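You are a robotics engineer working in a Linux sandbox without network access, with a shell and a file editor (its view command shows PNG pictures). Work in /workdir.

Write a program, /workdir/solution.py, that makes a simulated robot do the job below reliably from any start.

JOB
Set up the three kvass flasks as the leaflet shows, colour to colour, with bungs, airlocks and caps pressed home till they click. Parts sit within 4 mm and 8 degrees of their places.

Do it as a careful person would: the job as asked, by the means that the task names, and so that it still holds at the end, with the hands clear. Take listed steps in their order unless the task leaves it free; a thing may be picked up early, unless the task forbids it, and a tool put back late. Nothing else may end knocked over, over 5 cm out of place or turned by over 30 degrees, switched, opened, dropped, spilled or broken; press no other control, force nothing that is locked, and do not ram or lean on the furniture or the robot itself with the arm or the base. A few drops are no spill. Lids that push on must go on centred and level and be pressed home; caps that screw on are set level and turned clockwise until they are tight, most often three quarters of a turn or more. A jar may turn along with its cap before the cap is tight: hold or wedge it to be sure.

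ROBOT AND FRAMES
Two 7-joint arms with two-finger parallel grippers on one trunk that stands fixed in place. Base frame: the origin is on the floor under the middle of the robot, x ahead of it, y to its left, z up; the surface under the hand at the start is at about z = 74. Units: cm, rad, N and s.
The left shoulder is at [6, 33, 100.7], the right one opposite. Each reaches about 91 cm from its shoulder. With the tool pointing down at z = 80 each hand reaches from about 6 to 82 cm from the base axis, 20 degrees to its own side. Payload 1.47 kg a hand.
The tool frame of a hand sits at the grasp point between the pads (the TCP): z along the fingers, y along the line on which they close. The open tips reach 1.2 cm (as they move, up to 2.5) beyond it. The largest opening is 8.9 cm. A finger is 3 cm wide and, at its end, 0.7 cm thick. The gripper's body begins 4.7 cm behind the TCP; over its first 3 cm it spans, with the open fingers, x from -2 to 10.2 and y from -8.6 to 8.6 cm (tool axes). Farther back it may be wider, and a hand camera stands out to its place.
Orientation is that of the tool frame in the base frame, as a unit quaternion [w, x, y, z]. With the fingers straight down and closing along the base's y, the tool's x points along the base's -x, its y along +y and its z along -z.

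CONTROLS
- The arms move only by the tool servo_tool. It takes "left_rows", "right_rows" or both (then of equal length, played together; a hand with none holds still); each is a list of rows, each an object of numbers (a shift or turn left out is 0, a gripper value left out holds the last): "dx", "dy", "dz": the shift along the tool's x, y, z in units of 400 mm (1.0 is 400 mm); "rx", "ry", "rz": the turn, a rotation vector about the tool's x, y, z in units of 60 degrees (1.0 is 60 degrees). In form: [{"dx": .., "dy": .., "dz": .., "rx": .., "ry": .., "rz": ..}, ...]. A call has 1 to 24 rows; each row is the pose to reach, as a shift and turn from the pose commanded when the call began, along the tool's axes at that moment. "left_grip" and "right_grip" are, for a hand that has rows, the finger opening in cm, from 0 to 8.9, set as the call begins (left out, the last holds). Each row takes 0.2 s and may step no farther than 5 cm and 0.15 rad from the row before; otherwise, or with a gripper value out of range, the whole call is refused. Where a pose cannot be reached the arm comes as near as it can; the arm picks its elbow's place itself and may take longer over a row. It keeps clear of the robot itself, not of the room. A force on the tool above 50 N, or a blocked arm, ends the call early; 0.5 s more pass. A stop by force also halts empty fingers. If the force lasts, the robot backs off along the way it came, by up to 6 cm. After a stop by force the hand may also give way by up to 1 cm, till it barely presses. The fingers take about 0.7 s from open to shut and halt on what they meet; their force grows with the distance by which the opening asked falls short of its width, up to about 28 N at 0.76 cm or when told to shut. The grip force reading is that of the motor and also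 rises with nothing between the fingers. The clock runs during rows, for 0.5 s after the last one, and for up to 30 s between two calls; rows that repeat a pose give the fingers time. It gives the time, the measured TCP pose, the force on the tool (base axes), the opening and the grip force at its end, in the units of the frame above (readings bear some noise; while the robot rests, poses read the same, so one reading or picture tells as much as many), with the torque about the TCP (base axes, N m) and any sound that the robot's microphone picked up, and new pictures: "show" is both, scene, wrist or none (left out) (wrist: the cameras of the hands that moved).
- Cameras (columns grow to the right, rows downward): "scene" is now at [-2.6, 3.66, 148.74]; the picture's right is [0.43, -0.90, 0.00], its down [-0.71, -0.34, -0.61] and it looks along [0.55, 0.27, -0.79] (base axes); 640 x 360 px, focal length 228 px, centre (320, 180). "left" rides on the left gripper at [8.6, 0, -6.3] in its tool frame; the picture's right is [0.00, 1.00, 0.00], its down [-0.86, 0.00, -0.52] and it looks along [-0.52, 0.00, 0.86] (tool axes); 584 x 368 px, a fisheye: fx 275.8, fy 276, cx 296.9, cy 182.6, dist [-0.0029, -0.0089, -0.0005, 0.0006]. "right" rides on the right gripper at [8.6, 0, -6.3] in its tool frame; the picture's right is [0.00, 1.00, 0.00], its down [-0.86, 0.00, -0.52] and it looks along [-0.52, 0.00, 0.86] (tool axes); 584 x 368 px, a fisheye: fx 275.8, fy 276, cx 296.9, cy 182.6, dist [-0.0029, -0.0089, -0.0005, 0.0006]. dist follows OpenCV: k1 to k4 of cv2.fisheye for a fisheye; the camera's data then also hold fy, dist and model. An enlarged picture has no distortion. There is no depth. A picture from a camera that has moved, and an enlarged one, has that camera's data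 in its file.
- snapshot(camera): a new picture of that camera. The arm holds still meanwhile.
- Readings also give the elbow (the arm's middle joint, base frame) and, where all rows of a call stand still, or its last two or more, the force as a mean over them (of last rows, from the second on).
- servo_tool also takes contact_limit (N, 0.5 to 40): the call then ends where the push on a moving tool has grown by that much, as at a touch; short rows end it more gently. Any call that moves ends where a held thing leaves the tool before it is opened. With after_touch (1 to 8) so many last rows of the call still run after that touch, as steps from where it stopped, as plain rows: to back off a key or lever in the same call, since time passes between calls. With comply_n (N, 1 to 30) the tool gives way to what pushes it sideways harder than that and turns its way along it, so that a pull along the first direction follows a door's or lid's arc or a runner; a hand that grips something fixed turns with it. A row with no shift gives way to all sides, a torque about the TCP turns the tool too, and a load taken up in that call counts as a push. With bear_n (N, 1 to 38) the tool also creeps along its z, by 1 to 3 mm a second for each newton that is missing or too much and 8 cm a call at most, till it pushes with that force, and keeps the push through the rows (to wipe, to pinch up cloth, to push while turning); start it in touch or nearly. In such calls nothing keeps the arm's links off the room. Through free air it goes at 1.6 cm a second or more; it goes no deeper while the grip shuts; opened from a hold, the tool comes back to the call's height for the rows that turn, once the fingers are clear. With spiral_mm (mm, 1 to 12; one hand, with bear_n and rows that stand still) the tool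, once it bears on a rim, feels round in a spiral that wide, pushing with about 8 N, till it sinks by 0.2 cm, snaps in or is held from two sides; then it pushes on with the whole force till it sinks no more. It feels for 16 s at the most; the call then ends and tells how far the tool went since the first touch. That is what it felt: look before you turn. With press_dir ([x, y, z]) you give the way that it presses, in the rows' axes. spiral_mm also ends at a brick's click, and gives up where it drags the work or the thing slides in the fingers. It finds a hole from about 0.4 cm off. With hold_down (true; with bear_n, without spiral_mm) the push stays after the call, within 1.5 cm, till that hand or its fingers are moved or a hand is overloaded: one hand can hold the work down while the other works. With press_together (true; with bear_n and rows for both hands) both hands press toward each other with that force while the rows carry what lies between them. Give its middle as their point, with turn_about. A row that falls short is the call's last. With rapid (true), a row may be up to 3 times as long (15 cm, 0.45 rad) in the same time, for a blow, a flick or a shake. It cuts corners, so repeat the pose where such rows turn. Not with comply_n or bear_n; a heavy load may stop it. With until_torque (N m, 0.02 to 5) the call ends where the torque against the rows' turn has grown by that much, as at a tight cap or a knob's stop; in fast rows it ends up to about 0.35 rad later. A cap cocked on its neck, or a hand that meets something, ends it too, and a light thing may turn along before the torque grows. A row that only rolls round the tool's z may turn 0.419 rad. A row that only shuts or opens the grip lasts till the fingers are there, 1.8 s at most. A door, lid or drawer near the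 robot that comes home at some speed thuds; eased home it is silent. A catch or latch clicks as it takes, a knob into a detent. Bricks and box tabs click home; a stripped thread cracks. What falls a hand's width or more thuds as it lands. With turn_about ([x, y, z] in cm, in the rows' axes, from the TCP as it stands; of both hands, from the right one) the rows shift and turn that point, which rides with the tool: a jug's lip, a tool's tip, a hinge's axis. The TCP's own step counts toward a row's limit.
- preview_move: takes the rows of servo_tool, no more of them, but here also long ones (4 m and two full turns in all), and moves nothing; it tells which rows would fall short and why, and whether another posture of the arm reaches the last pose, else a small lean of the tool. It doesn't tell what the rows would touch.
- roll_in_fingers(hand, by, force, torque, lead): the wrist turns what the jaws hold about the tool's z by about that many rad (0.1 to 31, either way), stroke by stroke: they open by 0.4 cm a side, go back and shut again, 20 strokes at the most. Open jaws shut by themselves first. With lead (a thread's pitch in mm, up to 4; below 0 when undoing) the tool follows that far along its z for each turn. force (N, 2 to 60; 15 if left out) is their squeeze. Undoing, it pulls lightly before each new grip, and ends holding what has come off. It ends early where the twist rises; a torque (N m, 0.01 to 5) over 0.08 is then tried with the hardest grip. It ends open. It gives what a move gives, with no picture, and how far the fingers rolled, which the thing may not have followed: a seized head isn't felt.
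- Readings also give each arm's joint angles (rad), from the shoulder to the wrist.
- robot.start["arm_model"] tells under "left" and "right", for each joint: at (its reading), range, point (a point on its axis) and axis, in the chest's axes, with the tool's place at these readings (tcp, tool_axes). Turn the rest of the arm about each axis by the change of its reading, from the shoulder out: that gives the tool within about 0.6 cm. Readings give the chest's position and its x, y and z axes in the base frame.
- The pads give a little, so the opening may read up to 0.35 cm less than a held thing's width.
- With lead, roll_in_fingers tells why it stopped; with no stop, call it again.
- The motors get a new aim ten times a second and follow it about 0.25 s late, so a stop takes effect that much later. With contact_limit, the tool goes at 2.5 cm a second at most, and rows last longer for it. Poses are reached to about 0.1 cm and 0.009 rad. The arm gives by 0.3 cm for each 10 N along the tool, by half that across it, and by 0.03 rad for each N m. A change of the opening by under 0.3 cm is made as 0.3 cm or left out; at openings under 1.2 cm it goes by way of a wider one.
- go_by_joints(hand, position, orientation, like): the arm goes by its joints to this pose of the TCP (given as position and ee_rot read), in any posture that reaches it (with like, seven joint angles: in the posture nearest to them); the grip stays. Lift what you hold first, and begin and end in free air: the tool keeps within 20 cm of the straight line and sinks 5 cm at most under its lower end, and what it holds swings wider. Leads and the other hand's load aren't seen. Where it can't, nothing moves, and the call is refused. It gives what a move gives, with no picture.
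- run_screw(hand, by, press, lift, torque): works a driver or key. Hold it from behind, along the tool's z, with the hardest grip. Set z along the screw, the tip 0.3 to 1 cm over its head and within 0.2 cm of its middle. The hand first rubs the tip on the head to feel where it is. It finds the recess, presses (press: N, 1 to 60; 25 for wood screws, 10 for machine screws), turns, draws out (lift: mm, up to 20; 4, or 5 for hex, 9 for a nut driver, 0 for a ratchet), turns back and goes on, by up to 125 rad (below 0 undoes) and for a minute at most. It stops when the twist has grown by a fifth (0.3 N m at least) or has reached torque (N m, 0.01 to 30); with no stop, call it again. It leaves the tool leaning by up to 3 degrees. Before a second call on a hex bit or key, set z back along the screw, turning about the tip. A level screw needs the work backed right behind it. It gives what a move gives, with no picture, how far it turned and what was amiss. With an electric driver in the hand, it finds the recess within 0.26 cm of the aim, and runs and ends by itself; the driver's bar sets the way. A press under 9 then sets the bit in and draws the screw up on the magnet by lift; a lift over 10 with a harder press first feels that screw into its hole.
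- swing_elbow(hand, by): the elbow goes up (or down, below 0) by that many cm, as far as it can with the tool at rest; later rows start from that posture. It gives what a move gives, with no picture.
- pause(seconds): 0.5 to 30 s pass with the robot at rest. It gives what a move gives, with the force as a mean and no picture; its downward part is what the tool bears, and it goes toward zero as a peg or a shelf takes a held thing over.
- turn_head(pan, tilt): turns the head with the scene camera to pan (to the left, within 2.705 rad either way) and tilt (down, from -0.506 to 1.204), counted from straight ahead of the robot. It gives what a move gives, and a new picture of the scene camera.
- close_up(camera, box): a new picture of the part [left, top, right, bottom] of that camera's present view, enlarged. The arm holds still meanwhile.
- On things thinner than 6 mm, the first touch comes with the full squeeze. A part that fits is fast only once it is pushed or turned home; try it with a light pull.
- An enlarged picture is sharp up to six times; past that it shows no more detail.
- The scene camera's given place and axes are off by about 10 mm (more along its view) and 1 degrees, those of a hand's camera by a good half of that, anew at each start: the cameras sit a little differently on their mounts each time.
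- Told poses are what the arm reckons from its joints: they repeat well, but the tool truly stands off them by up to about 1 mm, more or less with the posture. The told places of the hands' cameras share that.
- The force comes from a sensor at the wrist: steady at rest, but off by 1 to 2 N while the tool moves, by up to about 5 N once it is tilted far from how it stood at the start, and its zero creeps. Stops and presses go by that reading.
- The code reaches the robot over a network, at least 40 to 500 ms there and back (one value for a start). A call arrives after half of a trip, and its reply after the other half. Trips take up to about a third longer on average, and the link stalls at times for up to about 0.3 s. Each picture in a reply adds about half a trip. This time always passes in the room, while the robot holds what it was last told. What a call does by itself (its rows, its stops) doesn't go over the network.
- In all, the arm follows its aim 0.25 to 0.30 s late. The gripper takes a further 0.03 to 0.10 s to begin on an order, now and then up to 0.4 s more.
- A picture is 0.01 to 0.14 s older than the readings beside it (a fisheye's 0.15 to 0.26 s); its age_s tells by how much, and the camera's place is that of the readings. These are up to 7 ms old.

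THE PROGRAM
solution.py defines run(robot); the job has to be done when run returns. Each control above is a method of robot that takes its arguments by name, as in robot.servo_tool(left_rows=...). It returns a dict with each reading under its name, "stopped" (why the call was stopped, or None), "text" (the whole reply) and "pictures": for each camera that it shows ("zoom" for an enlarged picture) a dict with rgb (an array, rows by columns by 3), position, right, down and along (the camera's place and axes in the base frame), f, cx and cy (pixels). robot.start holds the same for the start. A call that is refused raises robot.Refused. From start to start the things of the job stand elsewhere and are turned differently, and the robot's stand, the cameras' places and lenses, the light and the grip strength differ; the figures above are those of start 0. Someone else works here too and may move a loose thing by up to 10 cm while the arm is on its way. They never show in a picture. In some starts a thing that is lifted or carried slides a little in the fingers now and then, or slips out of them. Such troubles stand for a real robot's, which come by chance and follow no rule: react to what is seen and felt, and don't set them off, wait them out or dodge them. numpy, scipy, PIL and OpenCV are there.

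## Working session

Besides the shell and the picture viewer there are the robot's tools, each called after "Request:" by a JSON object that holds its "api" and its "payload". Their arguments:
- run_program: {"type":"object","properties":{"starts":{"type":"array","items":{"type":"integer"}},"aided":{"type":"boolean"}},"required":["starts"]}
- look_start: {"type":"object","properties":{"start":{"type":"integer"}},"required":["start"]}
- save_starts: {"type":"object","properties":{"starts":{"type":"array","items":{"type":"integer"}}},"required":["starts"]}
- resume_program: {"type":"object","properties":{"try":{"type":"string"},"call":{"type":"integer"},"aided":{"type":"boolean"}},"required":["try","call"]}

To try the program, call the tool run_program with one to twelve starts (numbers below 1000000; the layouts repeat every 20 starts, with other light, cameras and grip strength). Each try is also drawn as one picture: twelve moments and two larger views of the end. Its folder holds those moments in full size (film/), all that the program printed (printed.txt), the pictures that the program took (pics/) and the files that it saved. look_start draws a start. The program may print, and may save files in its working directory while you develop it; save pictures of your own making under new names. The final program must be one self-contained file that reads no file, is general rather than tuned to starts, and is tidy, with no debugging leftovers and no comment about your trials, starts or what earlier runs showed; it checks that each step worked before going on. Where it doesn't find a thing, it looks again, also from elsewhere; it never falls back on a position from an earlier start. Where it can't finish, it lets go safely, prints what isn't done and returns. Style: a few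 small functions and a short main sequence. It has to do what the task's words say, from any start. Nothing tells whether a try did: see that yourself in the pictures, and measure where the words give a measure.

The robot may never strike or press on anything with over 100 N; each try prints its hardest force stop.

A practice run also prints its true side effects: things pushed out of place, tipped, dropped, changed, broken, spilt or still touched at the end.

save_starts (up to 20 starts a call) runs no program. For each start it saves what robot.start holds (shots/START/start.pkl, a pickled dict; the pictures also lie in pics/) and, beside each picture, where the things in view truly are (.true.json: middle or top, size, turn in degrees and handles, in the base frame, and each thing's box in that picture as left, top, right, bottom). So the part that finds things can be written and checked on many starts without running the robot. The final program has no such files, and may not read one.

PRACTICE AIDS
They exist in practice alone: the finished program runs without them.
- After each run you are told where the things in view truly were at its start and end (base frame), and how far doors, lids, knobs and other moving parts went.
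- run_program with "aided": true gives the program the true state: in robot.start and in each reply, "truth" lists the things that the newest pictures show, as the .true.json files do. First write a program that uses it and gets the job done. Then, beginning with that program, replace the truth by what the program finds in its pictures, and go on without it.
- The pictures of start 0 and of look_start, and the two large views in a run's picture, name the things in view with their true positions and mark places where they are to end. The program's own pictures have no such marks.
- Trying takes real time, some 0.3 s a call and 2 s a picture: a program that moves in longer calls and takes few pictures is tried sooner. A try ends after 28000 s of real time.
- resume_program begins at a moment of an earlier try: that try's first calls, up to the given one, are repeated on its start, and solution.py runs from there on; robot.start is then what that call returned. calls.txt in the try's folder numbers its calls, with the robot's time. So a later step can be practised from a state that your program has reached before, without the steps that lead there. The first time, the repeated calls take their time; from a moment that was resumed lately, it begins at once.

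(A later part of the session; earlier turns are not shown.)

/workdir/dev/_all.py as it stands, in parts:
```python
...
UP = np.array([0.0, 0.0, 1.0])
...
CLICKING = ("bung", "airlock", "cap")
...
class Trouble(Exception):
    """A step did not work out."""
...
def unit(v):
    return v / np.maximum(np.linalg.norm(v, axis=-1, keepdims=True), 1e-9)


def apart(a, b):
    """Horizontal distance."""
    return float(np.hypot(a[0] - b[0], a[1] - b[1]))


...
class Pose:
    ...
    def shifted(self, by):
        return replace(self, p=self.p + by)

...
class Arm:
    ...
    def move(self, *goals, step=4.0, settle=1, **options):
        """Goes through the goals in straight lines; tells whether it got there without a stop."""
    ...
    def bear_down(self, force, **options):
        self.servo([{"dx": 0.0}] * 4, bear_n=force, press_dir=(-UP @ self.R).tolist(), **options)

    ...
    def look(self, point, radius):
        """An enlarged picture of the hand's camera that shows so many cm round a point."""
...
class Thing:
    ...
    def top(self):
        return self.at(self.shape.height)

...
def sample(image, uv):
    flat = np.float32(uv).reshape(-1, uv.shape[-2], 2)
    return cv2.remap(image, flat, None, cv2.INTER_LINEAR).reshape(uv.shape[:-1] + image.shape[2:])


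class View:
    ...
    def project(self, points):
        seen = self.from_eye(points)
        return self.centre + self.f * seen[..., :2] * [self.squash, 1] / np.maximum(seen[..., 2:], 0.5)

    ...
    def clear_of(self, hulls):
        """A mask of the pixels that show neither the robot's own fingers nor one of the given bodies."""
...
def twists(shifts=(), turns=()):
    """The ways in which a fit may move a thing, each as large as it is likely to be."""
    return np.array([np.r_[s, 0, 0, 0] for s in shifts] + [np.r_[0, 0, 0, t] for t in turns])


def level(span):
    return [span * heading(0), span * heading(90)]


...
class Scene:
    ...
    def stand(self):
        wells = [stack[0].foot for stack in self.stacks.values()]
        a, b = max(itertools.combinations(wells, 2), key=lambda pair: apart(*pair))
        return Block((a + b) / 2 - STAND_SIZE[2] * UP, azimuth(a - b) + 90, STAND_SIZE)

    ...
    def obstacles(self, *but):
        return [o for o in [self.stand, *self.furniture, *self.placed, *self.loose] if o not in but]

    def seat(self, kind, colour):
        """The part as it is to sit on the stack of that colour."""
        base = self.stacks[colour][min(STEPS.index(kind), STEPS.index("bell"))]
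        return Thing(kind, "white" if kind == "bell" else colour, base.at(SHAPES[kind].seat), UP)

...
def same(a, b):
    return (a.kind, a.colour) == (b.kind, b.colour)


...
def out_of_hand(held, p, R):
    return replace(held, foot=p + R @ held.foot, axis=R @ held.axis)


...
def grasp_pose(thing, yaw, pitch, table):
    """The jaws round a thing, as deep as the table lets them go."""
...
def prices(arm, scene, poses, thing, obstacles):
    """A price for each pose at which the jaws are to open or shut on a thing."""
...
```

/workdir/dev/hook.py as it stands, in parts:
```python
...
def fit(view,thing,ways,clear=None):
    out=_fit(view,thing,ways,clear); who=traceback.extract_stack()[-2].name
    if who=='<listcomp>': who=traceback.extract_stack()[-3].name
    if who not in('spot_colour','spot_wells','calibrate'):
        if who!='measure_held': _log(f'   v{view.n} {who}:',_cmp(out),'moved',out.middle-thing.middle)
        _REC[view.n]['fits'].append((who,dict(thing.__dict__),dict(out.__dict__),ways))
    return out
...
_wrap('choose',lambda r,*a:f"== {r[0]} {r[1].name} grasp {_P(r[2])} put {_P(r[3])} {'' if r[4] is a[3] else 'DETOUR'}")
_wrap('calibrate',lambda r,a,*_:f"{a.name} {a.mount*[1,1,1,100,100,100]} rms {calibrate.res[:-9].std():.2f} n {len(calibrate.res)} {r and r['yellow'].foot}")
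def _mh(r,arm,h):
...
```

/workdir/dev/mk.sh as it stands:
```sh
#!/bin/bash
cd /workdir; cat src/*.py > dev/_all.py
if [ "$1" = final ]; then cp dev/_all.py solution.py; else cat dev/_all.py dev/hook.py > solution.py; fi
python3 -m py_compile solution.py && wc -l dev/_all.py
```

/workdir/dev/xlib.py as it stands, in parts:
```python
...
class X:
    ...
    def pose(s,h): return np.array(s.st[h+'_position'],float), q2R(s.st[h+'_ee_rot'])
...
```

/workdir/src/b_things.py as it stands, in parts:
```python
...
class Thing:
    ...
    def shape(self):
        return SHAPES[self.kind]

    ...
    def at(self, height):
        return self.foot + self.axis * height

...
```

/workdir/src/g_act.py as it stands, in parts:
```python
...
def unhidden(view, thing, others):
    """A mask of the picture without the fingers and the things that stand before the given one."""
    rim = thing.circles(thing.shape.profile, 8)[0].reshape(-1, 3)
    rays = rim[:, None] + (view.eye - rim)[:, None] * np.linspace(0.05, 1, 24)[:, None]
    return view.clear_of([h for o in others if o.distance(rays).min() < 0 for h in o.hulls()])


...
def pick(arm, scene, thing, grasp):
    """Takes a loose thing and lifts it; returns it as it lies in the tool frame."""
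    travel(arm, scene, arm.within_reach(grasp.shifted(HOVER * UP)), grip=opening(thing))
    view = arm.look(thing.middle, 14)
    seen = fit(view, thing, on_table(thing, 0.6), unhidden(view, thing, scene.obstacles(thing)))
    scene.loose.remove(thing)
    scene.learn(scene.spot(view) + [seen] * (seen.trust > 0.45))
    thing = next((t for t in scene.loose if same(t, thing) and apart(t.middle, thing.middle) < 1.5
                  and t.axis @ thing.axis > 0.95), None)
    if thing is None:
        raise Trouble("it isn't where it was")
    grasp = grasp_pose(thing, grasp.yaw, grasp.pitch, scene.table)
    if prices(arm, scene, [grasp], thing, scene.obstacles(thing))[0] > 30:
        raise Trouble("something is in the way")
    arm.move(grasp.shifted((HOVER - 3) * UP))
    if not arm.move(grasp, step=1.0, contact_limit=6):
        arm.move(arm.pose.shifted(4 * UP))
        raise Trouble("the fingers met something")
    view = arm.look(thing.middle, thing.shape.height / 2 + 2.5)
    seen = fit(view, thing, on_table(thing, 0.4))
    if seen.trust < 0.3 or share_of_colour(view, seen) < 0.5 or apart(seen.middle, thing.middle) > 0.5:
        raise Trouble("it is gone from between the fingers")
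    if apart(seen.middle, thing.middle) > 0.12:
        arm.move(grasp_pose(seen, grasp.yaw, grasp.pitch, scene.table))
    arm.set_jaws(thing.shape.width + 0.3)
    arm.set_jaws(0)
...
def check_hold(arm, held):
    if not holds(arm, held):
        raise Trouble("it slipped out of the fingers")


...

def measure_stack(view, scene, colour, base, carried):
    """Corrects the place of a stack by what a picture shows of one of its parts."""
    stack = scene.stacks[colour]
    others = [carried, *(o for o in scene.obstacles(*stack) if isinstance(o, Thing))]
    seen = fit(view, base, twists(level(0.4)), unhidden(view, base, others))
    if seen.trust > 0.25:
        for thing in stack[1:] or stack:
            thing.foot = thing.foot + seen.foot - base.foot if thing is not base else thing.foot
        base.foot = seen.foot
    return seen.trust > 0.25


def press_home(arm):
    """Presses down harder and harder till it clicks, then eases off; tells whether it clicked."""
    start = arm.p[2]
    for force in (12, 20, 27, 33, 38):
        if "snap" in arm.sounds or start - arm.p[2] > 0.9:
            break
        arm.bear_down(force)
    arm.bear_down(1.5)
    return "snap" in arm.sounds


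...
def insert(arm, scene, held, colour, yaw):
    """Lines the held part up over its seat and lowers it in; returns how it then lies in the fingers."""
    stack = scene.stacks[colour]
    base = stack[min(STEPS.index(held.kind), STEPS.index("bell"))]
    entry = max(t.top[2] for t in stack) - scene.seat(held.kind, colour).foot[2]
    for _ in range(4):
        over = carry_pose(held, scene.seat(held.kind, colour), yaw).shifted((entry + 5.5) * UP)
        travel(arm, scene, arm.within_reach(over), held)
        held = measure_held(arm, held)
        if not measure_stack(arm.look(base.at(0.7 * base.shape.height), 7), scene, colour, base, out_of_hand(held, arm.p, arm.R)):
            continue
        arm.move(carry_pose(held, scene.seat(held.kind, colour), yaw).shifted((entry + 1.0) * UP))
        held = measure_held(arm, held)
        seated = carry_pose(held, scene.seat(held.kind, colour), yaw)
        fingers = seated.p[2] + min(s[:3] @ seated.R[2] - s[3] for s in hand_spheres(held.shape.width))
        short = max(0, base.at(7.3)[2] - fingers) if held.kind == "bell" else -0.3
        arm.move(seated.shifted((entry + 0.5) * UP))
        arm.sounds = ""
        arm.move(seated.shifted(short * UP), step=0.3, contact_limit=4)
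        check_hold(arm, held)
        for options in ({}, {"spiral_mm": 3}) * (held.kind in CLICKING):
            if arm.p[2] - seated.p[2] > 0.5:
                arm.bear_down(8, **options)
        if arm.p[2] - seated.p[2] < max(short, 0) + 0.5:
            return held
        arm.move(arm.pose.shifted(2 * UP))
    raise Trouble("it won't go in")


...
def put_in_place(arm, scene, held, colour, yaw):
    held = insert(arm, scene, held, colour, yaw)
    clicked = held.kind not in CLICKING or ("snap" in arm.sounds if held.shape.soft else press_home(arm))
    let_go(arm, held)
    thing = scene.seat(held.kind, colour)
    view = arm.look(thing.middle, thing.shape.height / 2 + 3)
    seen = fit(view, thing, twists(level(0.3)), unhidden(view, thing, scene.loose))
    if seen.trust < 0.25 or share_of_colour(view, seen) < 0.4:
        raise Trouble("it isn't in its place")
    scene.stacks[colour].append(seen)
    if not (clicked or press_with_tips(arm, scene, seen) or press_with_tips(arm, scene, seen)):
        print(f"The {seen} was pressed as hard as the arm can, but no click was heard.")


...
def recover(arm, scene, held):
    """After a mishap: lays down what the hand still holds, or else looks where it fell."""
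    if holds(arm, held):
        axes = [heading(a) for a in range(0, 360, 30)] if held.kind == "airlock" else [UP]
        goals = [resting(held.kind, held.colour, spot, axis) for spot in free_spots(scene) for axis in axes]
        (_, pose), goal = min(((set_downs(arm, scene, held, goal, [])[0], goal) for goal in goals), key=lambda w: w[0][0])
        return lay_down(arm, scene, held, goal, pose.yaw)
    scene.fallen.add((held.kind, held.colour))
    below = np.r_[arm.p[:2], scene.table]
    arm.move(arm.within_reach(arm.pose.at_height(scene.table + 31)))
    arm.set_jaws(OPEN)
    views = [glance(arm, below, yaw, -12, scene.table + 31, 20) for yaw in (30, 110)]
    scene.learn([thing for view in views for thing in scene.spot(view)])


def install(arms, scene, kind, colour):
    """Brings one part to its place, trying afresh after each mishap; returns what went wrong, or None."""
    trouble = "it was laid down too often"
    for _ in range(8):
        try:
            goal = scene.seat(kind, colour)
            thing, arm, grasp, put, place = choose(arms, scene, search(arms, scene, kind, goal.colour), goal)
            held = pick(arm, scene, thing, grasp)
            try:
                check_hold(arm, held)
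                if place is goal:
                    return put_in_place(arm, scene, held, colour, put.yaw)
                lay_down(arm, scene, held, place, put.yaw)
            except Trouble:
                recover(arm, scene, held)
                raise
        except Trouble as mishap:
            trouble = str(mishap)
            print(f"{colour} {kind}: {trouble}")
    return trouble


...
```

```bash
cd /workdir && python3 - <<'E'
def sub(path,a,b):
    s=open(path).read(); assert s.count(a)==1,(path,a); open(path,'w').write(s.replace(a,b))
def between(path,a,b,new):
    s=open(path).read(); i=s.index(a); j=s.index(b,i) if b else len(s); open(path,'w').write(s[:i]+new+s[j:])
G='src/g_act.py'
between(G,'def measure_stack(','def press_home','''def locate(view, thing, span, others):
    """Fits a thing whose height is known; the flatter the view, the more its size tells how far away it is."""
    seen = fit(view, thing, twists(level(span) + [0.15 * UP]), unhidden(view, thing, others))
    sight = unit(seen.middle - view.eye)
    foot = seen.foot + sight * (thing.foot - seen.foot)[2] * sight[2] / (sight[2] ** 2 + 0.12)
    return replace(seen, foot=np.r_[foot[:2], thing.foot[2]])


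def measure_stack(arm, scene, colour, base, held):
    """Corrects the place of a stack by a picture of one of its parts; tells whether it was seen."""
    view, stack = arm.look(base.at(0.7 * base.shape.height), 7), scene.stacks[colour]
    others = [out_of_hand(held, arm.p, arm.R), *(o for o in scene.obstacles(*stack) if isinstance(o, Thing))]
    seen = locate(view, base, 0.5, others)
    shift = (seen.foot - base.foot) * (seen.trust > 0.3)
    for thing in stack[1:] or stack:
        thing.foot = thing.foot + shift
    return seen.trust > 0.3


''')
sub(G,'''measure_stack(arm.look(base.at(0.7 * base.shape.height), 7), scene, colour, base, out_of_hand(held, arm.p, arm.R)):''','''measure_stack(arm, scene, colour, base, held):''')
sub(G,'''    seen = fit(view, thing, twists(level(0.3)), unhidden(view, thing, scene.loose))
''','''    seen = locate(view, thing, 0.3, scene.loose)
''')
between(G,'''        arm.move(seated.shifted(short * UP), step=0.3, contact_limit=4)''','''        if arm.p[2] - seated.p[2] < max(short, 0) + 0.5:''','''        arm.move(seated.shifted(short * UP), step=0.3, contact_limit=4)
        check_hold(arm, held)
        if held.kind in CLICKING and arm.p[2] - seated.p[2] > 0.5:
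            arm.move(seated.shifted(short * UP), step=0.2, contact_limit=9)
        if held.kind in CLICKING and arm.p[2] - seated.p[2] > 0.5:
            arm.bear_down(8, spiral_mm=4)
''')
sub(G,'''    thing = next((t for t in scene.loose if same(t, thing) and apart(t.middle, thing.middle) < 1.5
                  and t.axis @ thing.axis > 0.95), None)
    if thing is None:
        raise Trouble("it isn't where it was")
    grasp = grasp_pose(thing, grasp.yaw, grasp.pitch, scene.table)
    if prices(arm, scene, [grasp], thing, scene.obstacles(thing))[0] > 30:
        raise Trouble("something is in the way")
''','''    thing = next((t for t in scene.loose if same(t, thing) and apart(t.middle, thing.middle) < 1.5
                  and t.axis @ thing.axis > 0.95), None)
    if thing is None:
        raise Trouble("it isn't where it was")
    grasp = grasp_pose(thing, grasp.yaw, grasp.pitch, scene.table)
    if prices(arm, scene, [grasp], thing, scene.obstacles(thing))[0] > 30:
        raise Trouble("something is in the way")
    scene.loose.remove(thing)
''')
sub(G,'''    scene.loose.remove(thing)
    arm.move(arm.pose.shifted(4 * UP))
    return''','''    arm.move(arm.pose.shifted(4 * UP))
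    return''')
sub(G,'''            trouble = str(mishap)
''','''            trouble = str(mishap)
            scene.fallen.add((kind, goal.colour))
''')
sub(G,'''    scene.fallen.add((held.kind, held.colour))
    below''','''    scene.fallen.add((held.kind, held.colour))
    below''')
sub(G,'''    trouble = "it was laid down too often"
    for _ in range(8):
        try:
            goal = scene.seat(kind, colour)
''','''    trouble = "it was laid down too often"
    for _ in range(8):
        goal = scene.seat(kind, colour)
        try:
''')
E
sed -i "s/if who=='<listcomp>': who=traceback.extract_stack()\[-3\].name/if who in('<listcomp>','locate'): who=traceback.extract_stack()[-3].name/; s/if who not in('spot_colour','spot_wells','calibrate'):/if who not in('spot_colour','spot_wells','calibrate','spot_fingers'):/; s/calibrate.res\[:-9\]/calibrate.res[:-6]/" dev/hook.py
sed -i 's/>.35 or/>.6 or/' dev/sum.py; dev/mk.sh
```

```text
1270 dev/_all.py
```

Request:
{"api": "run_program", "payload": {"starts": [5,6,7,8,9,10], "aided": true}}

```text
start 5: the program ran to its end; ended at 51 s after 29 calls; force stops 0; side effects: none; picture: runs/014_start5/film.png
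truly, at the start (base frame, cm): flask stand middle [40.4, 6.1, 75.4], turned 80.0 degrees; red kvass flask middle [35.2, 46.7, 79.9], turned -130.0 degrees; float bell middle [43.0, 38.7, 75.7], turned -143.0 degrees; yellow kvass flask middle [55.3, 45.6, 79.9], turned 135.0 degrees; float bell middle [40.7, 34.1, 75.7], turned -24.0 degrees; blue kvass flask middle [28.6, 34.4, 79.9], turned -53.0 degrees; float bell middle [37.9, 25.7, 75.7], turned -34.0 degrees; red bung middle [21.2, -23.0, 75.2], turned 65.0 degrees; red airlock middle [54.6, -25.1, 75.8], turned -128.0 degrees; red dust cap middle [28.0, 18.9, 75.2], turned 104.0 degrees; yellow bung middle [25.0, 11.8, 75.2], turned -24.0 degrees; yellow airlock middle [45.1, -20.1, 75.8], turned -38.0 degrees; yellow dust cap middle [23.8, -3.9, 75.2], turned -60.0 degrees; blue bung middle [36.0, -14.6, 75.2], turned -75.0 degrees; blue airlock middle [32.8, -21.6, 75.8], turned -73.0 degrees; blue dust cap middle [26.5, 3.7, 75.2], turned -36.0 degrees
truly, at the end (base frame, cm): flask stand middle [40.4, 6.1, 75.4], turned 80.0 degrees; red kvass flask middle [35.2, 46.7, 79.9], turned -130.0 degrees; float bell middle [43.0, 38.7, 75.7], turned -143.0 degrees; yellow kvass flask middle [55.3, 45.6, 79.9], turned 135.0 degrees; float bell middle [40.7, 34.1, 75.7], turned -24.0 degrees; blue kvass flask middle [28.6, 34.4, 79.9], turned -53.0 degrees; float bell middle [37.9, 25.7, 75.7], turned -34.0 degrees; red bung middle [21.2, -23.0, 75.2], turned 65.0 degrees; red airlock middle [54.6, -25.1, 75.8], turned -128.0 degrees; red dust cap middle [28.0, 18.9, 75.2], turned 104.0 degrees; yellow bung middle [25.0, 11.8, 75.2], turned -24.0 degrees; yellow airlock middle [45.1, -20.1, 75.8], turned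 -38.0 degrees; yellow dust cap middle [23.8, -3.9, 75.2], turned -60.0 degrees; blue bung middle [36.0, -14.6, 75.2], turned -75.0 degrees; blue airlock middle [32.8, -21.6, 75.8], turned -73.0 degrees; blue dust cap middle [26.5, 3.7, 75.2], turned -36.0 degrees
Traceback (most recent call last):
  File "solution.py", line 1338, in run
    try: _run(R())
         ~~~~^^^^^
  File "solution.py", line 1260, in run
    scene = survey(arms)
  File "solution.py", line 1303, in g
    try: r=f(*a,**k)
           ~^^^^^^^^
  File "solution.py", line 989, in survey
    learn_table_colour(arm, views[-2], middle)
    ^^^^^^^^^^^^^^^^^^
NameError: name 'learn_table_colour' is not defined

start 6: the program ran to its end; ended at 59 s after 29 calls; force stops 0; side effects: none; picture: runs/014_start6/film.png
truly, at the start (base frame, cm): flask stand middle [45.0, 13.8, 75.4], turned -87.0 degrees; red kvass flask middle [30.1, 9.2, 79.9], turned -67.0 degrees; float bell middle [45.2, 41.2, 75.7], turned -83.0 degrees; yellow kvass flask middle [31.2, 26.1, 79.9], turned -153.0 degrees; float bell middle [63.0, 34.2, 75.7], turned 126.0 degrees; blue kvass flask middle [37.5, 42.3, 79.9], turned -156.0 degrees; float bell middle [60.6, 27.5, 75.7], turned -153.0 degrees; red bung middle [56.6, 12.8, 75.2], turned 96.0 degrees; red airlock middle [67.8, -23.7, 75.8], turned -89.0 degrees; red dust cap middle [26.8, 0.1, 75.2], turned 30.0 degrees; yellow bung middle [28.9, -12.4, 75.2], turned -92.0 degrees; yellow airlock middle [41.5, -13.2, 75.8], turned -76.0 degrees; yellow dust cap middle [38.1, -19.8, 75.2], turned -175.0 degrees; blue bung middle [46.9, -22.8, 75.2], turned 36.0 degrees; blue airlock middle [50.8, -14.5, 75.8], turned -15.0 degrees; blue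 dust cap middle [34.7, -3.4, 75.2], turned -119.0 degrees
truly, at the end (base frame, cm): flask stand middle [45.0, 13.8, 75.4], turned -87.0 degrees; red kvass flask middle [30.1, 9.2, 79.9], turned -67.0 degrees; float bell middle [45.2, 41.2, 75.7], turned -83.0 degrees; yellow kvass flask middle [31.2, 26.1, 79.9], turned -153.0 degrees; float bell middle [63.0, 34.2, 75.7], turned 126.0 degrees; blue kvass flask middle [37.5, 42.3, 79.9], turned -156.0 degrees; float bell middle [60.6, 27.5, 75.7], turned -153.0 degrees; red bung middle [56.6, 12.8, 75.2], turned 96.0 degrees; red airlock middle [67.8, -23.7, 75.8], turned -89.0 degrees; red dust cap middle [26.8, 0.1, 75.2], turned 30.0 degrees; yellow bung middle [28.9, -12.4, 75.2], turned -92.0 degrees; yellow airlock middle [41.5, -13.2, 75.8], turned -76.0 degrees; yellow dust cap middle [38.1, -19.8, 75.2], turned -175.0 degrees; blue bung middle [46.9, -22.8, 75.2], turned 36.0 degrees; blue airlock middle [50.8, -14.5, 75.8], turned -15.0 degrees; blue dust cap middle [34.7, -3.4, 75.2], turned -119.0 degrees
Traceback (most recent call last):
  File "solution.py", line 1338, in run
    try: _run(R())
         ~~~~^^^^^
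  File "solution.py", line 1260, in run
    scene = survey(arms)
  File "solution.py", line 1303, in g
    try: r=f(*a,**k)
           ~^^^^^^^^
  File "solution.py", line 989, in survey
    learn_table_colour(arm, views[-2], middle)
    ^^^^^^^^^^^^^^^^^^
NameError: name 'learn_table_colour' is not defined

start 7: the program ran to its end; ended at 45 s after 26 calls; force stops 0; side effects: none; picture: runs/014_start7/film.png
truly, at the start (base frame, cm): flask stand middle [50.8, 7.0, 75.4], turned -86.0 degrees; red kvass flask middle [50.8, 29.4, 79.9], turned 118.0 degrees; float bell middle [46.8, -11.4, 75.7], turned 42.0 degrees; yellow kvass flask middle [62.3, 28.1, 79.9], turned -169.0 degrees; float bell middle [55.6, -10.6, 75.7], turned -38.0 degrees; blue kvass flask middle [40.0, 33.8, 79.9], turned 72.0 degrees; float bell middle [34.7, 9.7, 75.7], turned 178.0 degrees; red bung middle [39.6, -22.3, 75.2], turned 153.0 degrees; red airlock middle [29.8, -12.1, 75.8], turned -174.0 degrees; red dust cap middle [39.6, -9.2, 75.2], turned 1.0 degrees; yellow bung middle [64.0, -27.3, 75.2], turned -13.0 degrees; yellow airlock middle [39.5, 22.4, 75.8], turned 153.0 degrees; yellow dust cap middle [32.5, -25.8, 75.2], turned -33.0 degrees; blue bung middle [61.6, 3.2, 75.2], turned 119.0 degrees; blue airlock middle [48.1, -25.3, 75.8], turned -82.0 degrees; blue dust cap middle [36.8, -15.3, 75.2], turned 3.0 degrees
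truly, at the end (base frame, cm): flask stand middle [50.8, 7.0, 75.4], turned -86.0 degrees; red kvass flask middle [50.8, 29.4, 79.9], turned 118.0 degrees; float bell middle [46.8, -11.4, 75.7], turned 42.0 degrees; yellow kvass flask middle [62.3, 28.1, 79.9], turned -169.0 degrees; float bell middle [55.6, -10.6, 75.7], turned -38.0 degrees; blue kvass flask middle [40.0, 33.8, 79.9], turned 72.0 degrees; float bell middle [34.7, 9.7, 75.7], turned 178.0 degrees; red bung middle [39.6, -22.3, 75.2], turned 153.0 degrees; red airlock middle [29.8, -12.1, 75.8], turned -174.0 degrees; red dust cap middle [39.6, -9.2, 75.2], turned 1.0 degrees; yellow bung middle [64.0, -27.3, 75.2], turned -13.0 degrees; yellow airlock middle [39.5, 22.4, 75.8], turned 153.0 degrees; yellow dust cap middle [32.5, -25.8, 75.2], turned -33.0 degrees; blue bung middle [61.6, 3.2, 75.2], turned 119.0 degrees; blue airlock middle [48.1, -25.3, 75.8], turned -82.0 degrees; blue dust cap middle [36.8, -15.3, 75.2], turned 3.0 degrees
Traceback (most recent call last):
  File "solution.py", line 1338, in run
    try: _run(R())
         ~~~~^^^^^
  File "solution.py", line 1260, in run
    scene = survey(arms)
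  File "solution.py", line 1303, in g
    try: r=f(*a,**k)
           ~^^^^^^^^
  File "solution.py", line 989, in survey
    learn_table_colour(arm, views[-2], middle)
    ^^^^^^^^^^^^^^^^^^
NameError: name 'learn_table_colour' is not defined

start 8: the program ran to its end; ended at 46 s after 26 calls; force stops 0; side effects: none; picture: runs/014_start8/film.png
truly, at the start (base frame, cm): flask stand middle [60.4, 7.4, 75.4], turned -90.0 degrees; red kvass flask middle [67.9, 37.7, 79.9], turned 153.0 degrees; float bell middle [63.5, 27.9, 75.7], turned -93.0 degrees; yellow kvass flask middle [71.8, 24.0, 79.9], turned -85.0 degrees; float bell middle [43.4, 10.7, 75.7], turned 79.0 degrees; blue kvass flask middle [44.9, 19.1, 79.9], turned -90.0 degrees; float bell middle [73.0, 6.5, 75.7], turned 66.0 degrees; red bung middle [45.2, -1.2, 75.2], turned 2.0 degrees; red airlock middle [47.2, -20.3, 75.8], turned -95.0 degrees; red dust cap middle [58.9, -28.2, 75.2], turned 97.0 degrees; yellow bung middle [41.5, -8.6, 75.2], turned 171.0 degrees; yellow airlock middle [48.7, -27.4, 75.8], turned -66.0 degrees; yellow dust cap middle [57.6, -12.4, 75.2], turned -115.0 degrees; blue bung middle [48.0, -12.9, 75.2], turned 127.0 degrees; blue airlock middle [50.6, 7.3, 75.8], turned -177.0 degrees; blue dust cap middle [47.6, -34.2, 75.2], turned -116.0 degrees
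truly, at the end (base frame, cm): flask stand middle [60.4, 7.4, 75.4], turned -90.0 degrees; red kvass flask middle [67.9, 37.7, 79.9], turned 153.0 degrees; float bell middle [63.5, 27.9, 75.7], turned -93.0 degrees; yellow kvass flask middle [71.8, 24.0, 79.9], turned -85.0 degrees; float bell middle [43.4, 10.7, 75.7], turned 79.0 degrees; blue kvass flask middle [44.9, 19.1, 79.9], turned -90.0 degrees; float bell middle [73.0, 6.5, 75.7], turned 66.0 degrees; red bung middle [45.2, -1.2, 75.2], turned 2.0 degrees; red airlock middle [47.2, -20.3, 75.8], turned -95.0 degrees; red dust cap middle [58.9, -28.2, 75.2], turned 97.0 degrees; yellow bung middle [41.5, -8.6, 75.2], turned 171.0 degrees; yellow airlock middle [48.7, -27.4, 75.8], turned -66.0 degrees; yellow dust cap middle [57.6, -12.4, 75.2], turned -115.0 degrees; blue bung middle [48.0, -12.9, 75.2], turned 127.0 degrees; blue airlock middle [50.6, 7.3, 75.8], turned -177.0 degrees; blue dust cap middle [47.6, -34.2, 75.2], turned -116.0 degrees
Traceback (most recent call last):
  File "solution.py", line 1338, in run
    try: _run(R())
         ~~~~^^^^^
  File "solution.py", line 1260, in run
    scene = survey(arms)
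  File "solution.py", line 1303, in g
    try: r=f(*a,**k)
           ~^^^^^^^^
  File "solution.py", line 989, in survey
    learn_table_colour(arm, views[-2], middle)
    ^^^^^^^^^^^^^^^^^^
NameError: name 'learn_table_colour' is not defined

start 9: the program ran to its end; ended at 52 s after 27 calls; force stops 0; side effects: none; picture: runs/014_start9/film.png
truly, at the start (base frame, cm): flask stand middle [54.5, 0.2, 75.4], turned -87.0 degrees; red kvass flask middle [51.9, 33.6, 79.9], turned -167.0 degrees; float bell middle [62.0, 18.1, 75.7], turned 164.0 degrees; yellow kvass flask middle [76.3, 23.3, 79.9], turned -126.0 degrees; float bell middle [45.1, 7.5, 75.7], turned -42.0 degrees; blue kvass flask middle [50.0, 20.6, 79.9], turned -114.0 degrees; float bell middle [66.6, 10.3, 75.7], turned -90.0 degrees; red bung middle [52.1, -34.7, 75.2], turned 39.0 degrees; red airlock middle [74.0, -37.9, 75.8], turned -81.0 degrees; red dust cap middle [48.1, -24.1, 75.2], turned -110.0 degrees; yellow bung middle [41.9, -13.7, 75.2], turned 171.0 degrees; yellow airlock middle [60.0, -28.8, 75.8], turned -140.0 degrees; yellow dust cap middle [56.4, -18.5, 75.2], turned 7.0 degrees; blue bung middle [61.0, -37.8, 75.2], turned -151.0 degrees; blue airlock middle [67.7, -7.3, 75.8], turned -128.0 degrees; blue dust cap middle [37.3, 13.5, 75.2], turned -66.0 degrees
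truly, at the end (base frame, cm): flask stand middle [54.5, 0.2, 75.4], turned -87.0 degrees; red kvass flask middle [51.9, 33.6, 79.9], turned -167.0 degrees; float bell middle [62.0, 18.1, 75.7], turned 164.0 degrees; yellow kvass flask middle [76.3, 23.3, 79.9], turned -126.0 degrees; float bell middle [45.1, 7.5, 75.7], turned -42.0 degrees; blue kvass flask middle [50.0, 20.6, 79.9], turned -114.0 degrees; float bell middle [66.6, 10.3, 75.7], turned -90.0 degrees; red bung middle [52.1, -34.7, 75.2], turned 39.0 degrees; red airlock middle [74.0, -37.9, 75.8], turned -81.0 degrees; red dust cap middle [48.1, -24.1, 75.2], turned -110.0 degrees; yellow bung middle [41.9, -13.7, 75.2], turned 171.0 degrees; yellow airlock middle [60.0, -28.8, 75.8], turned -140.0 degrees; yellow dust cap middle [56.4, -18.5, 75.2], turned 7.0 degrees; blue bung middle [61.0, -37.8, 75.2], turned -151.0 degrees; blue airlock middle [67.7, -7.3, 75.8], turned -128.0 degrees; blue dust cap middle [37.3, 13.5, 75.2], turned -66.0 degrees
Traceback (most recent call last):
  File "solution.py", line 1338, in run
    try: _run(R())
         ~~~~^^^^^
  File "solution.py", line 1260, in run
    scene = survey(arms)
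  File "solution.py", line 1303, in g
    try: r=f(*a,**k)
           ~^^^^^^^^
  File "solution.py", line 989, in survey
    learn_table_colour(arm, views[-2], middle)
    ^^^^^^^^^^^^^^^^^^
NameError: name 'learn_table_colour' is not defined

start 10: the program ran to its end; ended at 51 s after 29 calls; force stops 0; side effects: none; picture: runs/014_start10/film.png
truly, at the start (base frame, cm): flask stand middle [63.1, 11.5, 75.4], turned -92.0 degrees; red kvass flask middle [46.4, 23.3, 79.9], turned 80.0 degrees; float bell middle [72.6, 10.5, 75.7], turned 122.0 degrees; yellow kvass flask middle [67.9, 35.1, 79.9], turned 162.0 degrees; float bell middle [64.4, -9.6, 75.7], turned -145.0 degrees; blue kvass flask middle [50.8, 39.7, 79.9], turned 12.0 degrees; float bell middle [74.6, 17.6, 75.7], turned -21.0 degrees; red bung middle [61.1, -15.4, 75.2], turned 118.0 degrees; red airlock middle [70.1, -23.9, 75.8], turned 39.0 degrees; red dust cap middle [51.0, 2.3, 75.2], turned 168.0 degrees; yellow bung middle [43.6, 1.9, 75.2], turned 122.0 degrees; yellow airlock middle [49.8, 11.6, 75.8], turned -112.0 degrees; yellow dust cap middle [85.9, -21.0, 75.2], turned 54.0 degrees; blue bung middle [52.3, -4.8, 75.2], turned -33.0 degrees; blue airlock middle [50.3, -21.6, 75.8], turned -75.0 degrees; blue dust cap middle [49.8, -13.4, 75.2], turned 20.0 degrees
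truly, at the end (base frame, cm): flask stand middle [63.1, 11.5, 75.4], turned -92.0 degrees; red kvass flask middle [46.4, 23.3, 79.9], turned 80.0 degrees; float bell middle [72.6, 10.5, 75.7], turned 122.0 degrees; yellow kvass flask middle [67.9, 35.1, 79.9], turned 162.0 degrees; float bell middle [64.4, -9.6, 75.7], turned -145.0 degrees; blue kvass flask middle [50.8, 39.7, 79.9], turned 12.0 degrees; float bell middle [74.6, 17.6, 75.7], turned -21.0 degrees; red bung middle [61.1, -15.4, 75.2], turned 118.0 degrees; red airlock middle [70.1, -23.9, 75.8], turned 39.0 degrees; red dust cap middle [51.0, 2.3, 75.2], turned 168.0 degrees; yellow bung middle [43.6, 1.9, 75.2], turned 122.0 degrees; yellow airlock middle [49.8, 11.6, 75.8], turned -112.0 degrees; yellow dust cap middle [85.9, -21.0, 75.2], turned 54.0 degrees; blue bung middle [52.3, -4.8, 75.2], turned -33.0 degrees; blue airlock middle [50.3, -21.6, 75.8], turned -75.0 degrees; blue dust cap middle [49.8, -13.4, 75.2], turned 20.0 degrees
Traceback (most recent call last):
  File "solution.py", line 1338, in run
    try: _run(R())
         ~~~~^^^^^
  File "solution.py", line 1260, in run
    scene = survey(arms)
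  File "solution.py", line 1303, in g
    try: r=f(*a,**k)
           ~^^^^^^^^
  File "solution.py", line 989, in survey
    learn_table_colour(arm, views[-2], middle)
    ^^^^^^^^^^^^^^^^^^
NameError: name 'learn_table_colour' is not defined
```

```bash
cd /workdir && cat >> src/d_stand.py <<'E'


def learn_table_colour(arm, view, middle):
    """Takes the colour of the table top from round the stand."""
    spots = middle + np.mgrid[-11:11.1:0.5, -21:21.1:0.5, :1].reshape(3, -1).T
    uv = view.project(spots[(abs(spots - middle)[:, :2] > [7, 16]).any(axis=1)])[None]
    light = sample(view.light, uv)[sample(view.clear_of([]), uv) > 0.99]
    arm.table_colour = np.median(light - light[:, 1:2], axis=0) + np.median(light[:, 1])
E
cat > dev/names.py <<'E'
import symtable,builtins,sys,ast
src=open('/workdir/dev/_all.py').read(); top=symtable.symtable(src,'x','exec')
have={s.get_name() for s in top.get_symbols() if s.is_assigned() or s.is_imported() or s.is_namespace()}|set(dir(builtins)); used=set()
def walk(t):
    for s in t.get_symbols():
        if s.is_referenced() and (s.is_global() or t is top):
            used.add(s.get_name())
            if s.get_name() not in have: print('UNDEFINED',s.get_name(),'in',t.get_name()); globals()['bad']=1
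    for c in t.get_children(): walk(c)
bad=0; walk(top)
print('unused:',sorted(have-used-set(dir(builtins))-{'run'})); sys.exit(bad)
E
echo 'python3 dev/names.py' >> dev/mk.sh; dev/mk.sh; rm -rf runs/014_*/pics
```

```text
1278 dev/_all.py
UNDEFINED self in top
unused: []
```

```bash
cd /workdir && sed -i 's/|set(dir(builtins)); used/|set(dir(builtins))|{"self"}; used/; s/-{.run.})/-{"run","self"})/' dev/names.py && dev/mk.sh
```

```text
1278 dev/_all.py
unused: []
```

Request:
{"api": "run_program", "payload": {"starts": [5,8,10,11], "aided": true}}

```text
start 5: the program ran to its end; ended at 826 s after 541 calls; force stops 0; side effects: none; picture: runs/015_start5/film.png
truly, at the start (base frame, cm): flask stand middle [40.4, 6.1, 75.4], turned 80.0 degrees; red kvass flask middle [35.2, 46.7, 79.9], turned -130.0 degrees; float bell middle [43.0, 38.7, 75.7], turned -143.0 degrees; yellow kvass flask middle [55.3, 45.6, 79.9], turned 135.0 degrees; float bell middle [40.7, 34.1, 75.7], turned -24.0 degrees; blue kvass flask middle [28.6, 34.4, 79.9], turned -53.0 degrees; float bell middle [37.9, 25.7, 75.7], turned -34.0 degrees; red bung middle [21.2, -23.0, 75.2], turned 65.0 degrees; red airlock middle [54.6, -25.1, 75.8], turned -128.0 degrees; red dust cap middle [28.0, 18.9, 75.2], turned 104.0 degrees; yellow bung middle [25.0, 11.8, 75.2], turned -24.0 degrees; yellow airlock middle [45.1, -20.1, 75.8], turned -38.0 degrees; yellow dust cap middle [23.8, -3.9, 75.2], turned -60.0 degrees; blue bung middle [36.0, -14.6, 75.2], turned -75.0 degrees; blue airlock middle [32.8, -21.6, 75.8], turned -73.0 degrees; blue dust cap middle [26.5, 3.7, 75.2], turned -36.0 degrees
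truly, at the end (base frame, cm): flask stand middle [40.5, 6.1, 75.4], turned 80.0 degrees; red kvass flask middle [39.1, -2.5, 81.2], turned 169.0 degrees; float bell middle [42.0, 15.0, 92.4], turned -178.0 degrees; yellow kvass flask middle [40.6, 6.2, 81.2], turned 75.0 degrees; float bell middle [40.4, 6.2, 92.4], turned -72.0 degrees; blue kvass flask middle [42.0, 14.9, 81.2], turned -63.0 degrees; float bell middle [39.1, -2.5, 92.4], turned -65.0 degrees; red bung middle [39.1, -2.5, 87.1], turned 95.0 degrees; red airlock middle [39.1, -2.5, 89.9], turned -177.0 degrees; red dust cap middle [39.1, -2.5, 93.6], turned 74.0 degrees; yellow bung middle [40.6, 6.2, 87.1], turned -38.0 degrees; yellow airlock middle [40.6, 6.2, 89.9], turned 152.0 degrees; yellow dust cap middle [40.6, 6.2, 93.6], turned -60.0 degrees; blue bung middle [42.0, 14.9, 87.1], turned -45.0 degrees; blue airlock middle [42.0, 14.9, 89.9], turned 24.0 degrees; blue dust cap middle [42.0, 14.9, 93.6], turned -5.0 degrees
blue flask: it is gone from between the fingers
All three flasks are set up.

start 8: the program ran to its end; ended at 937 s after 574 calls; force stops 0; side effects: none; picture: runs/015_start8/film.png
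truly, at the start (base frame, cm): flask stand middle [60.4, 7.4, 75.4], turned -90.0 degrees; red kvass flask middle [67.9, 37.7, 79.9], turned 153.0 degrees; float bell middle [63.5, 27.9, 75.7], turned -93.0 degrees; yellow kvass flask middle [71.8, 24.0, 79.9], turned -85.0 degrees; float bell middle [43.4, 10.7, 75.7], turned 79.0 degrees; blue kvass flask middle [44.9, 19.1, 79.9], turned -90.0 degrees; float bell middle [73.0, 6.5, 75.7], turned 66.0 degrees; red bung middle [45.2, -1.2, 75.2], turned 2.0 degrees; red airlock middle [47.2, -20.3, 75.8], turned -95.0 degrees; red dust cap middle [58.9, -28.2, 75.2], turned 97.0 degrees; yellow bung middle [41.5, -8.6, 75.2], turned 171.0 degrees; yellow airlock middle [48.7, -27.4, 75.8], turned -66.0 degrees; yellow dust cap middle [57.6, -12.4, 75.2], turned -115.0 degrees; blue bung middle [48.0, -12.9, 75.2], turned 127.0 degrees; blue airlock middle [50.6, 7.3, 75.8], turned -177.0 degrees; blue dust cap middle [47.6, -34.2, 75.2], turned -116.0 degrees
truly, at the end (base frame, cm): flask stand middle [60.4, 7.5, 75.4], turned -90.0 degrees; red kvass flask middle [60.5, 16.3, 81.2], turned 136.0 degrees; float bell middle [60.4, 7.4, 92.4], turned -77.0 degrees; yellow kvass flask middle [60.5, 7.4, 81.2], turned -86.0 degrees; float bell middle [60.5, 16.2, 92.4], turned 93.0 degrees; blue kvass flask middle [60.5, -1.2, 81.2], turned -104.0 degrees; float bell middle [60.6, -1.1, 92.4], turned 36.0 degrees; red bung middle [60.5, 16.3, 87.1], turned 32.0 degrees; red airlock middle [60.5, 16.3, 89.9], turned -180.0 degrees; red dust cap middle [60.5, 16.3, 93.6], turned 22.0 degrees; yellow bung middle [60.5, 7.4, 87.1], turned -158.0 degrees; yellow airlock middle [60.5, 7.4, 89.9], turned 154.0 degrees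; yellow dust cap middle [60.5, 7.4, 93.6], turned -70.0 degrees; blue bung middle [60.5, -1.2, 87.1], turned 142.0 degrees; blue airlock middle [60.5, -1.2, 89.9], turned 153.0 degrees; blue dust cap middle [60.5, -1.2, 93.6], turned -56.0 degrees
red bung: it is gone from between the fingers
All three flasks are set up.

start 10: the program ran to its end; ended at 927 s after 573 calls; force stops 0; side effects: none; picture: runs/015_start10/film.png
truly, at the start (base frame, cm): flask stand middle [63.1, 11.5, 75.4], turned -92.0 degrees; red kvass flask middle [46.4, 23.3, 79.9], turned 80.0 degrees; float bell middle [72.6, 10.5, 75.7], turned 122.0 degrees; yellow kvass flask middle [67.9, 35.1, 79.9], turned 162.0 degrees; float bell middle [64.4, -9.6, 75.7], turned -145.0 degrees; blue kvass flask middle [50.8, 39.7, 79.9], turned 12.0 degrees; float bell middle [74.6, 17.6, 75.7], turned -21.0 degrees; red bung middle [61.1, -15.4, 75.2], turned 118.0 degrees; red airlock middle [70.1, -23.9, 75.8], turned 39.0 degrees; red dust cap middle [51.0, 2.3, 75.2], turned 168.0 degrees; yellow bung middle [43.6, 1.9, 75.2], turned 122.0 degrees; yellow airlock middle [49.8, 11.6, 75.8], turned -112.0 degrees; yellow dust cap middle [85.9, -21.0, 75.2], turned 54.0 degrees; blue bung middle [52.3, -4.8, 75.2], turned -33.0 degrees; blue airlock middle [50.3, -21.6, 75.8], turned -75.0 degrees; blue dust cap middle [49.8, -13.4, 75.2], turned 20.0 degrees
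truly, at the end (base frame, cm): flask stand middle [63.2, 11.5, 75.4], turned -92.0 degrees; red kvass flask middle [63.6, 20.2, 81.2], turned 80.0 degrees; float bell middle [63.0, 2.6, 92.4], turned 135.0 degrees; yellow kvass flask middle [63.3, 11.5, 81.2], turned 132.0 degrees; float bell middle [63.2, 11.4, 92.4], turned -104.0 degrees; blue kvass flask middle [63.0, 2.6, 81.2], turned -34.0 degrees; float bell middle [63.5, 20.2, 92.4], turned -65.0 degrees; red bung middle [63.6, 20.2, 87.1], turned 179.0 degrees; red airlock middle [63.6, 20.2, 89.9], turned -180.0 degrees; red dust cap middle [63.6, 20.2, 93.6], turned -162.0 degrees; yellow bung middle [63.3, 11.5, 87.1], turned 137.0 degrees; yellow airlock middle [63.3, 11.5, 89.9], turned 176.0 degrees; yellow dust cap middle [63.3, 11.5, 93.6], turned -171.0 degrees; blue bung middle [63.0, 2.6, 87.1], turned -33.0 degrees; blue airlock middle [63.0, 2.6, 89.9], turned 154.0 degrees; blue dust cap middle [63.0, 2.6, 93.6], turned -11.0 degrees
yellow cap: it won't go in
All three flasks are set up.

start 11: the program ran to its end; ended at 787 s after 538 calls; force stops 0; side effects: none; picture: runs/015_start11/film.png
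truly, at the start (base frame, cm): flask stand middle [51.1, 12.1, 75.4], turned -85.0 degrees; red kvass flask middle [41.1, 42.3, 79.9], turned 143.0 degrees; float bell middle [64.5, 7.0, 75.7], turned 178.0 degrees; yellow kvass flask middle [75.2, 34.8, 79.9], turned -180.0 degrees; float bell middle [61.5, 35.2, 75.7], turned -69.0 degrees; blue kvass flask middle [37.9, 11.6, 79.9], turned 8.0 degrees; float bell middle [66.6, 28.2, 75.7], turned -114.0 degrees; red bung middle [55.0, -26.9, 75.2], turned 50.0 degrees; red airlock middle [73.7, -27.7, 75.8], turned 27.0 degrees; red dust cap middle [50.4, -14.8, 75.2], turned -2.0 degrees; yellow bung middle [35.7, 2.2, 75.2], turned 111.0 degrees; yellow airlock middle [37.5, -11.9, 75.8], turned -151.0 degrees; yellow dust cap middle [35.2, -27.3, 75.2], turned 41.0 degrees; blue bung middle [56.0, -7.9, 75.2], turned -83.0 degrees; blue airlock middle [48.2, -27.9, 75.8], turned -5.0 degrees; blue dust cap middle [38.7, 22.8, 75.2], turned -179.0 degrees
truly, at the end (base frame, cm): flask stand middle [51.1, 12.1, 75.4], turned -85.0 degrees; red kvass flask middle [50.4, 20.8, 81.2], turned 112.0 degrees; float bell middle [50.4, 20.7, 92.4], turned -168.0 degrees; yellow kvass flask middle [51.3, 12.0, 81.2], turned 61.0 degrees; float bell middle [51.2, 12.1, 92.4], turned -101.0 degrees; blue kvass flask middle [52.0, 3.4, 81.2], turned 9.0 degrees; float bell middle [51.9, 3.3, 92.4], turned -141.0 degrees; red bung middle [50.4, 20.8, 87.1], turned -11.0 degrees; red airlock middle [50.4, 20.8, 89.9], turned -108.0 degrees; red dust cap middle [50.4, 20.8, 93.6], turned 15.0 degrees; yellow bung middle [51.3, 12.0, 87.1], turned 125.0 degrees; yellow airlock middle [51.3, 12.0, 89.9], turned -146.0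 degrees; yellow dust cap middle [51.3, 12.0, 93.6], turned 87.0 degrees; blue bung middle [52.0, 3.4, 87.1], turned -83.0 degrees; blue airlock middle [52.0, 3.4, 89.9], turned -138.0 degrees; blue dust cap middle [52.0, 3.4, 93.6], turned 166.0 degrees
All three flasks are set up.
```

```bash
cd /workdir; python3 dev/sum.py 015 150 22
```

```text
===== 015_start10  917.6
  #  454.4 yellow airlock right grasp [51.03 11.01 77.03] y-23 p-15 put [61.93 11.75 91.33] y-15 p75
 516.7 preview ['left hand would fall short: row 12, 13 (row 12: the arm is stretched; short by 5.1 cm and 0.576 rad; another posture of the arm reaches the 
  #  622.9 white bell left grasp [63.87 -9.67 78.12] y0 p25 put [62.5 10.98 94.82] y45 p25
 640.4 v74 pick: white bell [64. -9.55 75.7 ] tilt 0.0 tr 0.53 ERR [-0.4 0.05 0. ] truetilt 0 moved [-0.27 0.07 0. ]
 652.0 measure_held v75 white bell [ 63.38 11.84 100.8 ] tilt 1.9 tr 0.95 ERR [ 0.08 0.14 -0.1 ] truetilt 0 slid [-0.34 0.03 0.31] 2deg gap 2.04
  #  756.4 yellow cap right grasp [ 84.6 -21.67 76.94] y-150 p-45 put [62.73 9.95 95.34] y-105 p-45
 784.7 v94 measure_stack: yellow airlock [63.12 11.43 89.9 ] tilt 0.0 tr 0.00 ERR [-0.08 -0.07 0. ] truetilt 0 moved [0. 0. 0.]
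 789.5 v96 measure_stack: yellow airlock [63.12 11.43 89.9 ] tilt 0.0 tr 0.00 ERR [-0.08 -0.07 0. ] truetilt 0 moved [0. 0. 0.]
 794.3 v98 measure_stack: yellow airlock [63.12 11.43 89.9 ] tilt 0.0 tr 0.00 ERR [-0.08 -0.07 0. ] truetilt 0 moved [0. 0. 0.]
 799.2 v100 measure_stack: yellow airlock [63.12 11.43 89.9 ] tilt 0.0 tr 0.00 ERR [-0.08 -0.07 0. ] truetilt 0 moved [0. 0. 0.]
 799.2 insert TROUBLE it won't go in
===== 015_start11  780.6
  #  372.8 red airlock right grasp [ 72.93 -27.02 77.01] y-44 p0 put [35.53 0.94 77.01] y-120 p0 DETOUR
  #  415.9 red airlock left grasp [36.12 1.96 76.97] y60 p-45 put [49.71 19.79 92.17] y60 p45
 453.0 l {'bear_n': 8, 'spiral_mm': 4} [49.73 19.76 92.19] F [-0.5, 0.9, 2.1] gap 3.52 ['the left tool went since the first touch: [-0.07, -0.05, -1.83]', 's
===== 015_start5  820.3
  #  178.6 blue flask left grasp [28.53 34.3 86.33] y75 p0 put [41.91 14.8 87.63] y45 p0
 190.4 v26 pick: blue flask [28.95 33.91 79.91] tilt 0.0 tr 0.11 ERR [ 3.85 -4.99 0.01] truetilt 0 moved [ 0.35 -0.39 0. ]
 190.4 pick TROUBLE it is gone from between the fingers
  #  349.5 blue bung right grasp [ 36.08 -14.51 77.82] y-45 p0 put [41.83 14.81 89.72] y-15 p0
 396.9 preview ['right hand would fall short: row 6, 7, 8, 9, 10 (row 6: joint 7 at its end (1 is at the shoulder); short by 2.1 cm and 1.431 rad; another po
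  #  652.8 white bell left grasp [42.97 38.66 78.31] y75 p0 put [42.21 14.94 95.01] y45 p0
 674.4 measure_held v86 white bell [ 41.71 14.53 101.41] tilt 11.2 tr 0.93 ERR [-0.49 -0.47 0.51] truetilt 0 slid [ 0.58 0.01 -0.51] 11deg gap 2.07
 678.8 measure_held v88 white bell [41.94 14.91 96.42] tilt 0.3 tr 1.00 ERR [-0.36 -0.39 0.62] truetilt 11 slid [-0. 0.03 0. ] 0deg gap 2.07
===== 015_start8  928.5
  #  225.9 red bung left grasp [45.3 -1.06 77.87] y30 p0 put [60.23 16.01 89.77] y60 p0
 238.2 v32 pick: red bung [44.85 -0.93 75.26] tilt 0.0 tr 0.06 ERR [ 1.95 -4.83 0.06] truetilt 0 moved [-0.26 0.31 0. ]
 238.2 pick TROUBLE it is gone from between the fingers
  #  472.5 yellow airlock right grasp [ 47.08 -27.93 77.09] y-157 p-15 put [59.11 7.64 91.39] y-15 p75
 518.4 r {'bear_n': 8, 'spiral_mm': 4} [59.13 7.83 91.42] F [-1.2, -0.8, 0.6] gap 3.53 ['the right tool went since the first touch: [-0.04, -0.05, -1.8]', 's
  #  549.5 blue airlock left grasp [50.46 7.41 77.04] y100 p-45 put [ 48.21 -16.56 77.04] y120 p-45 DETOUR
```

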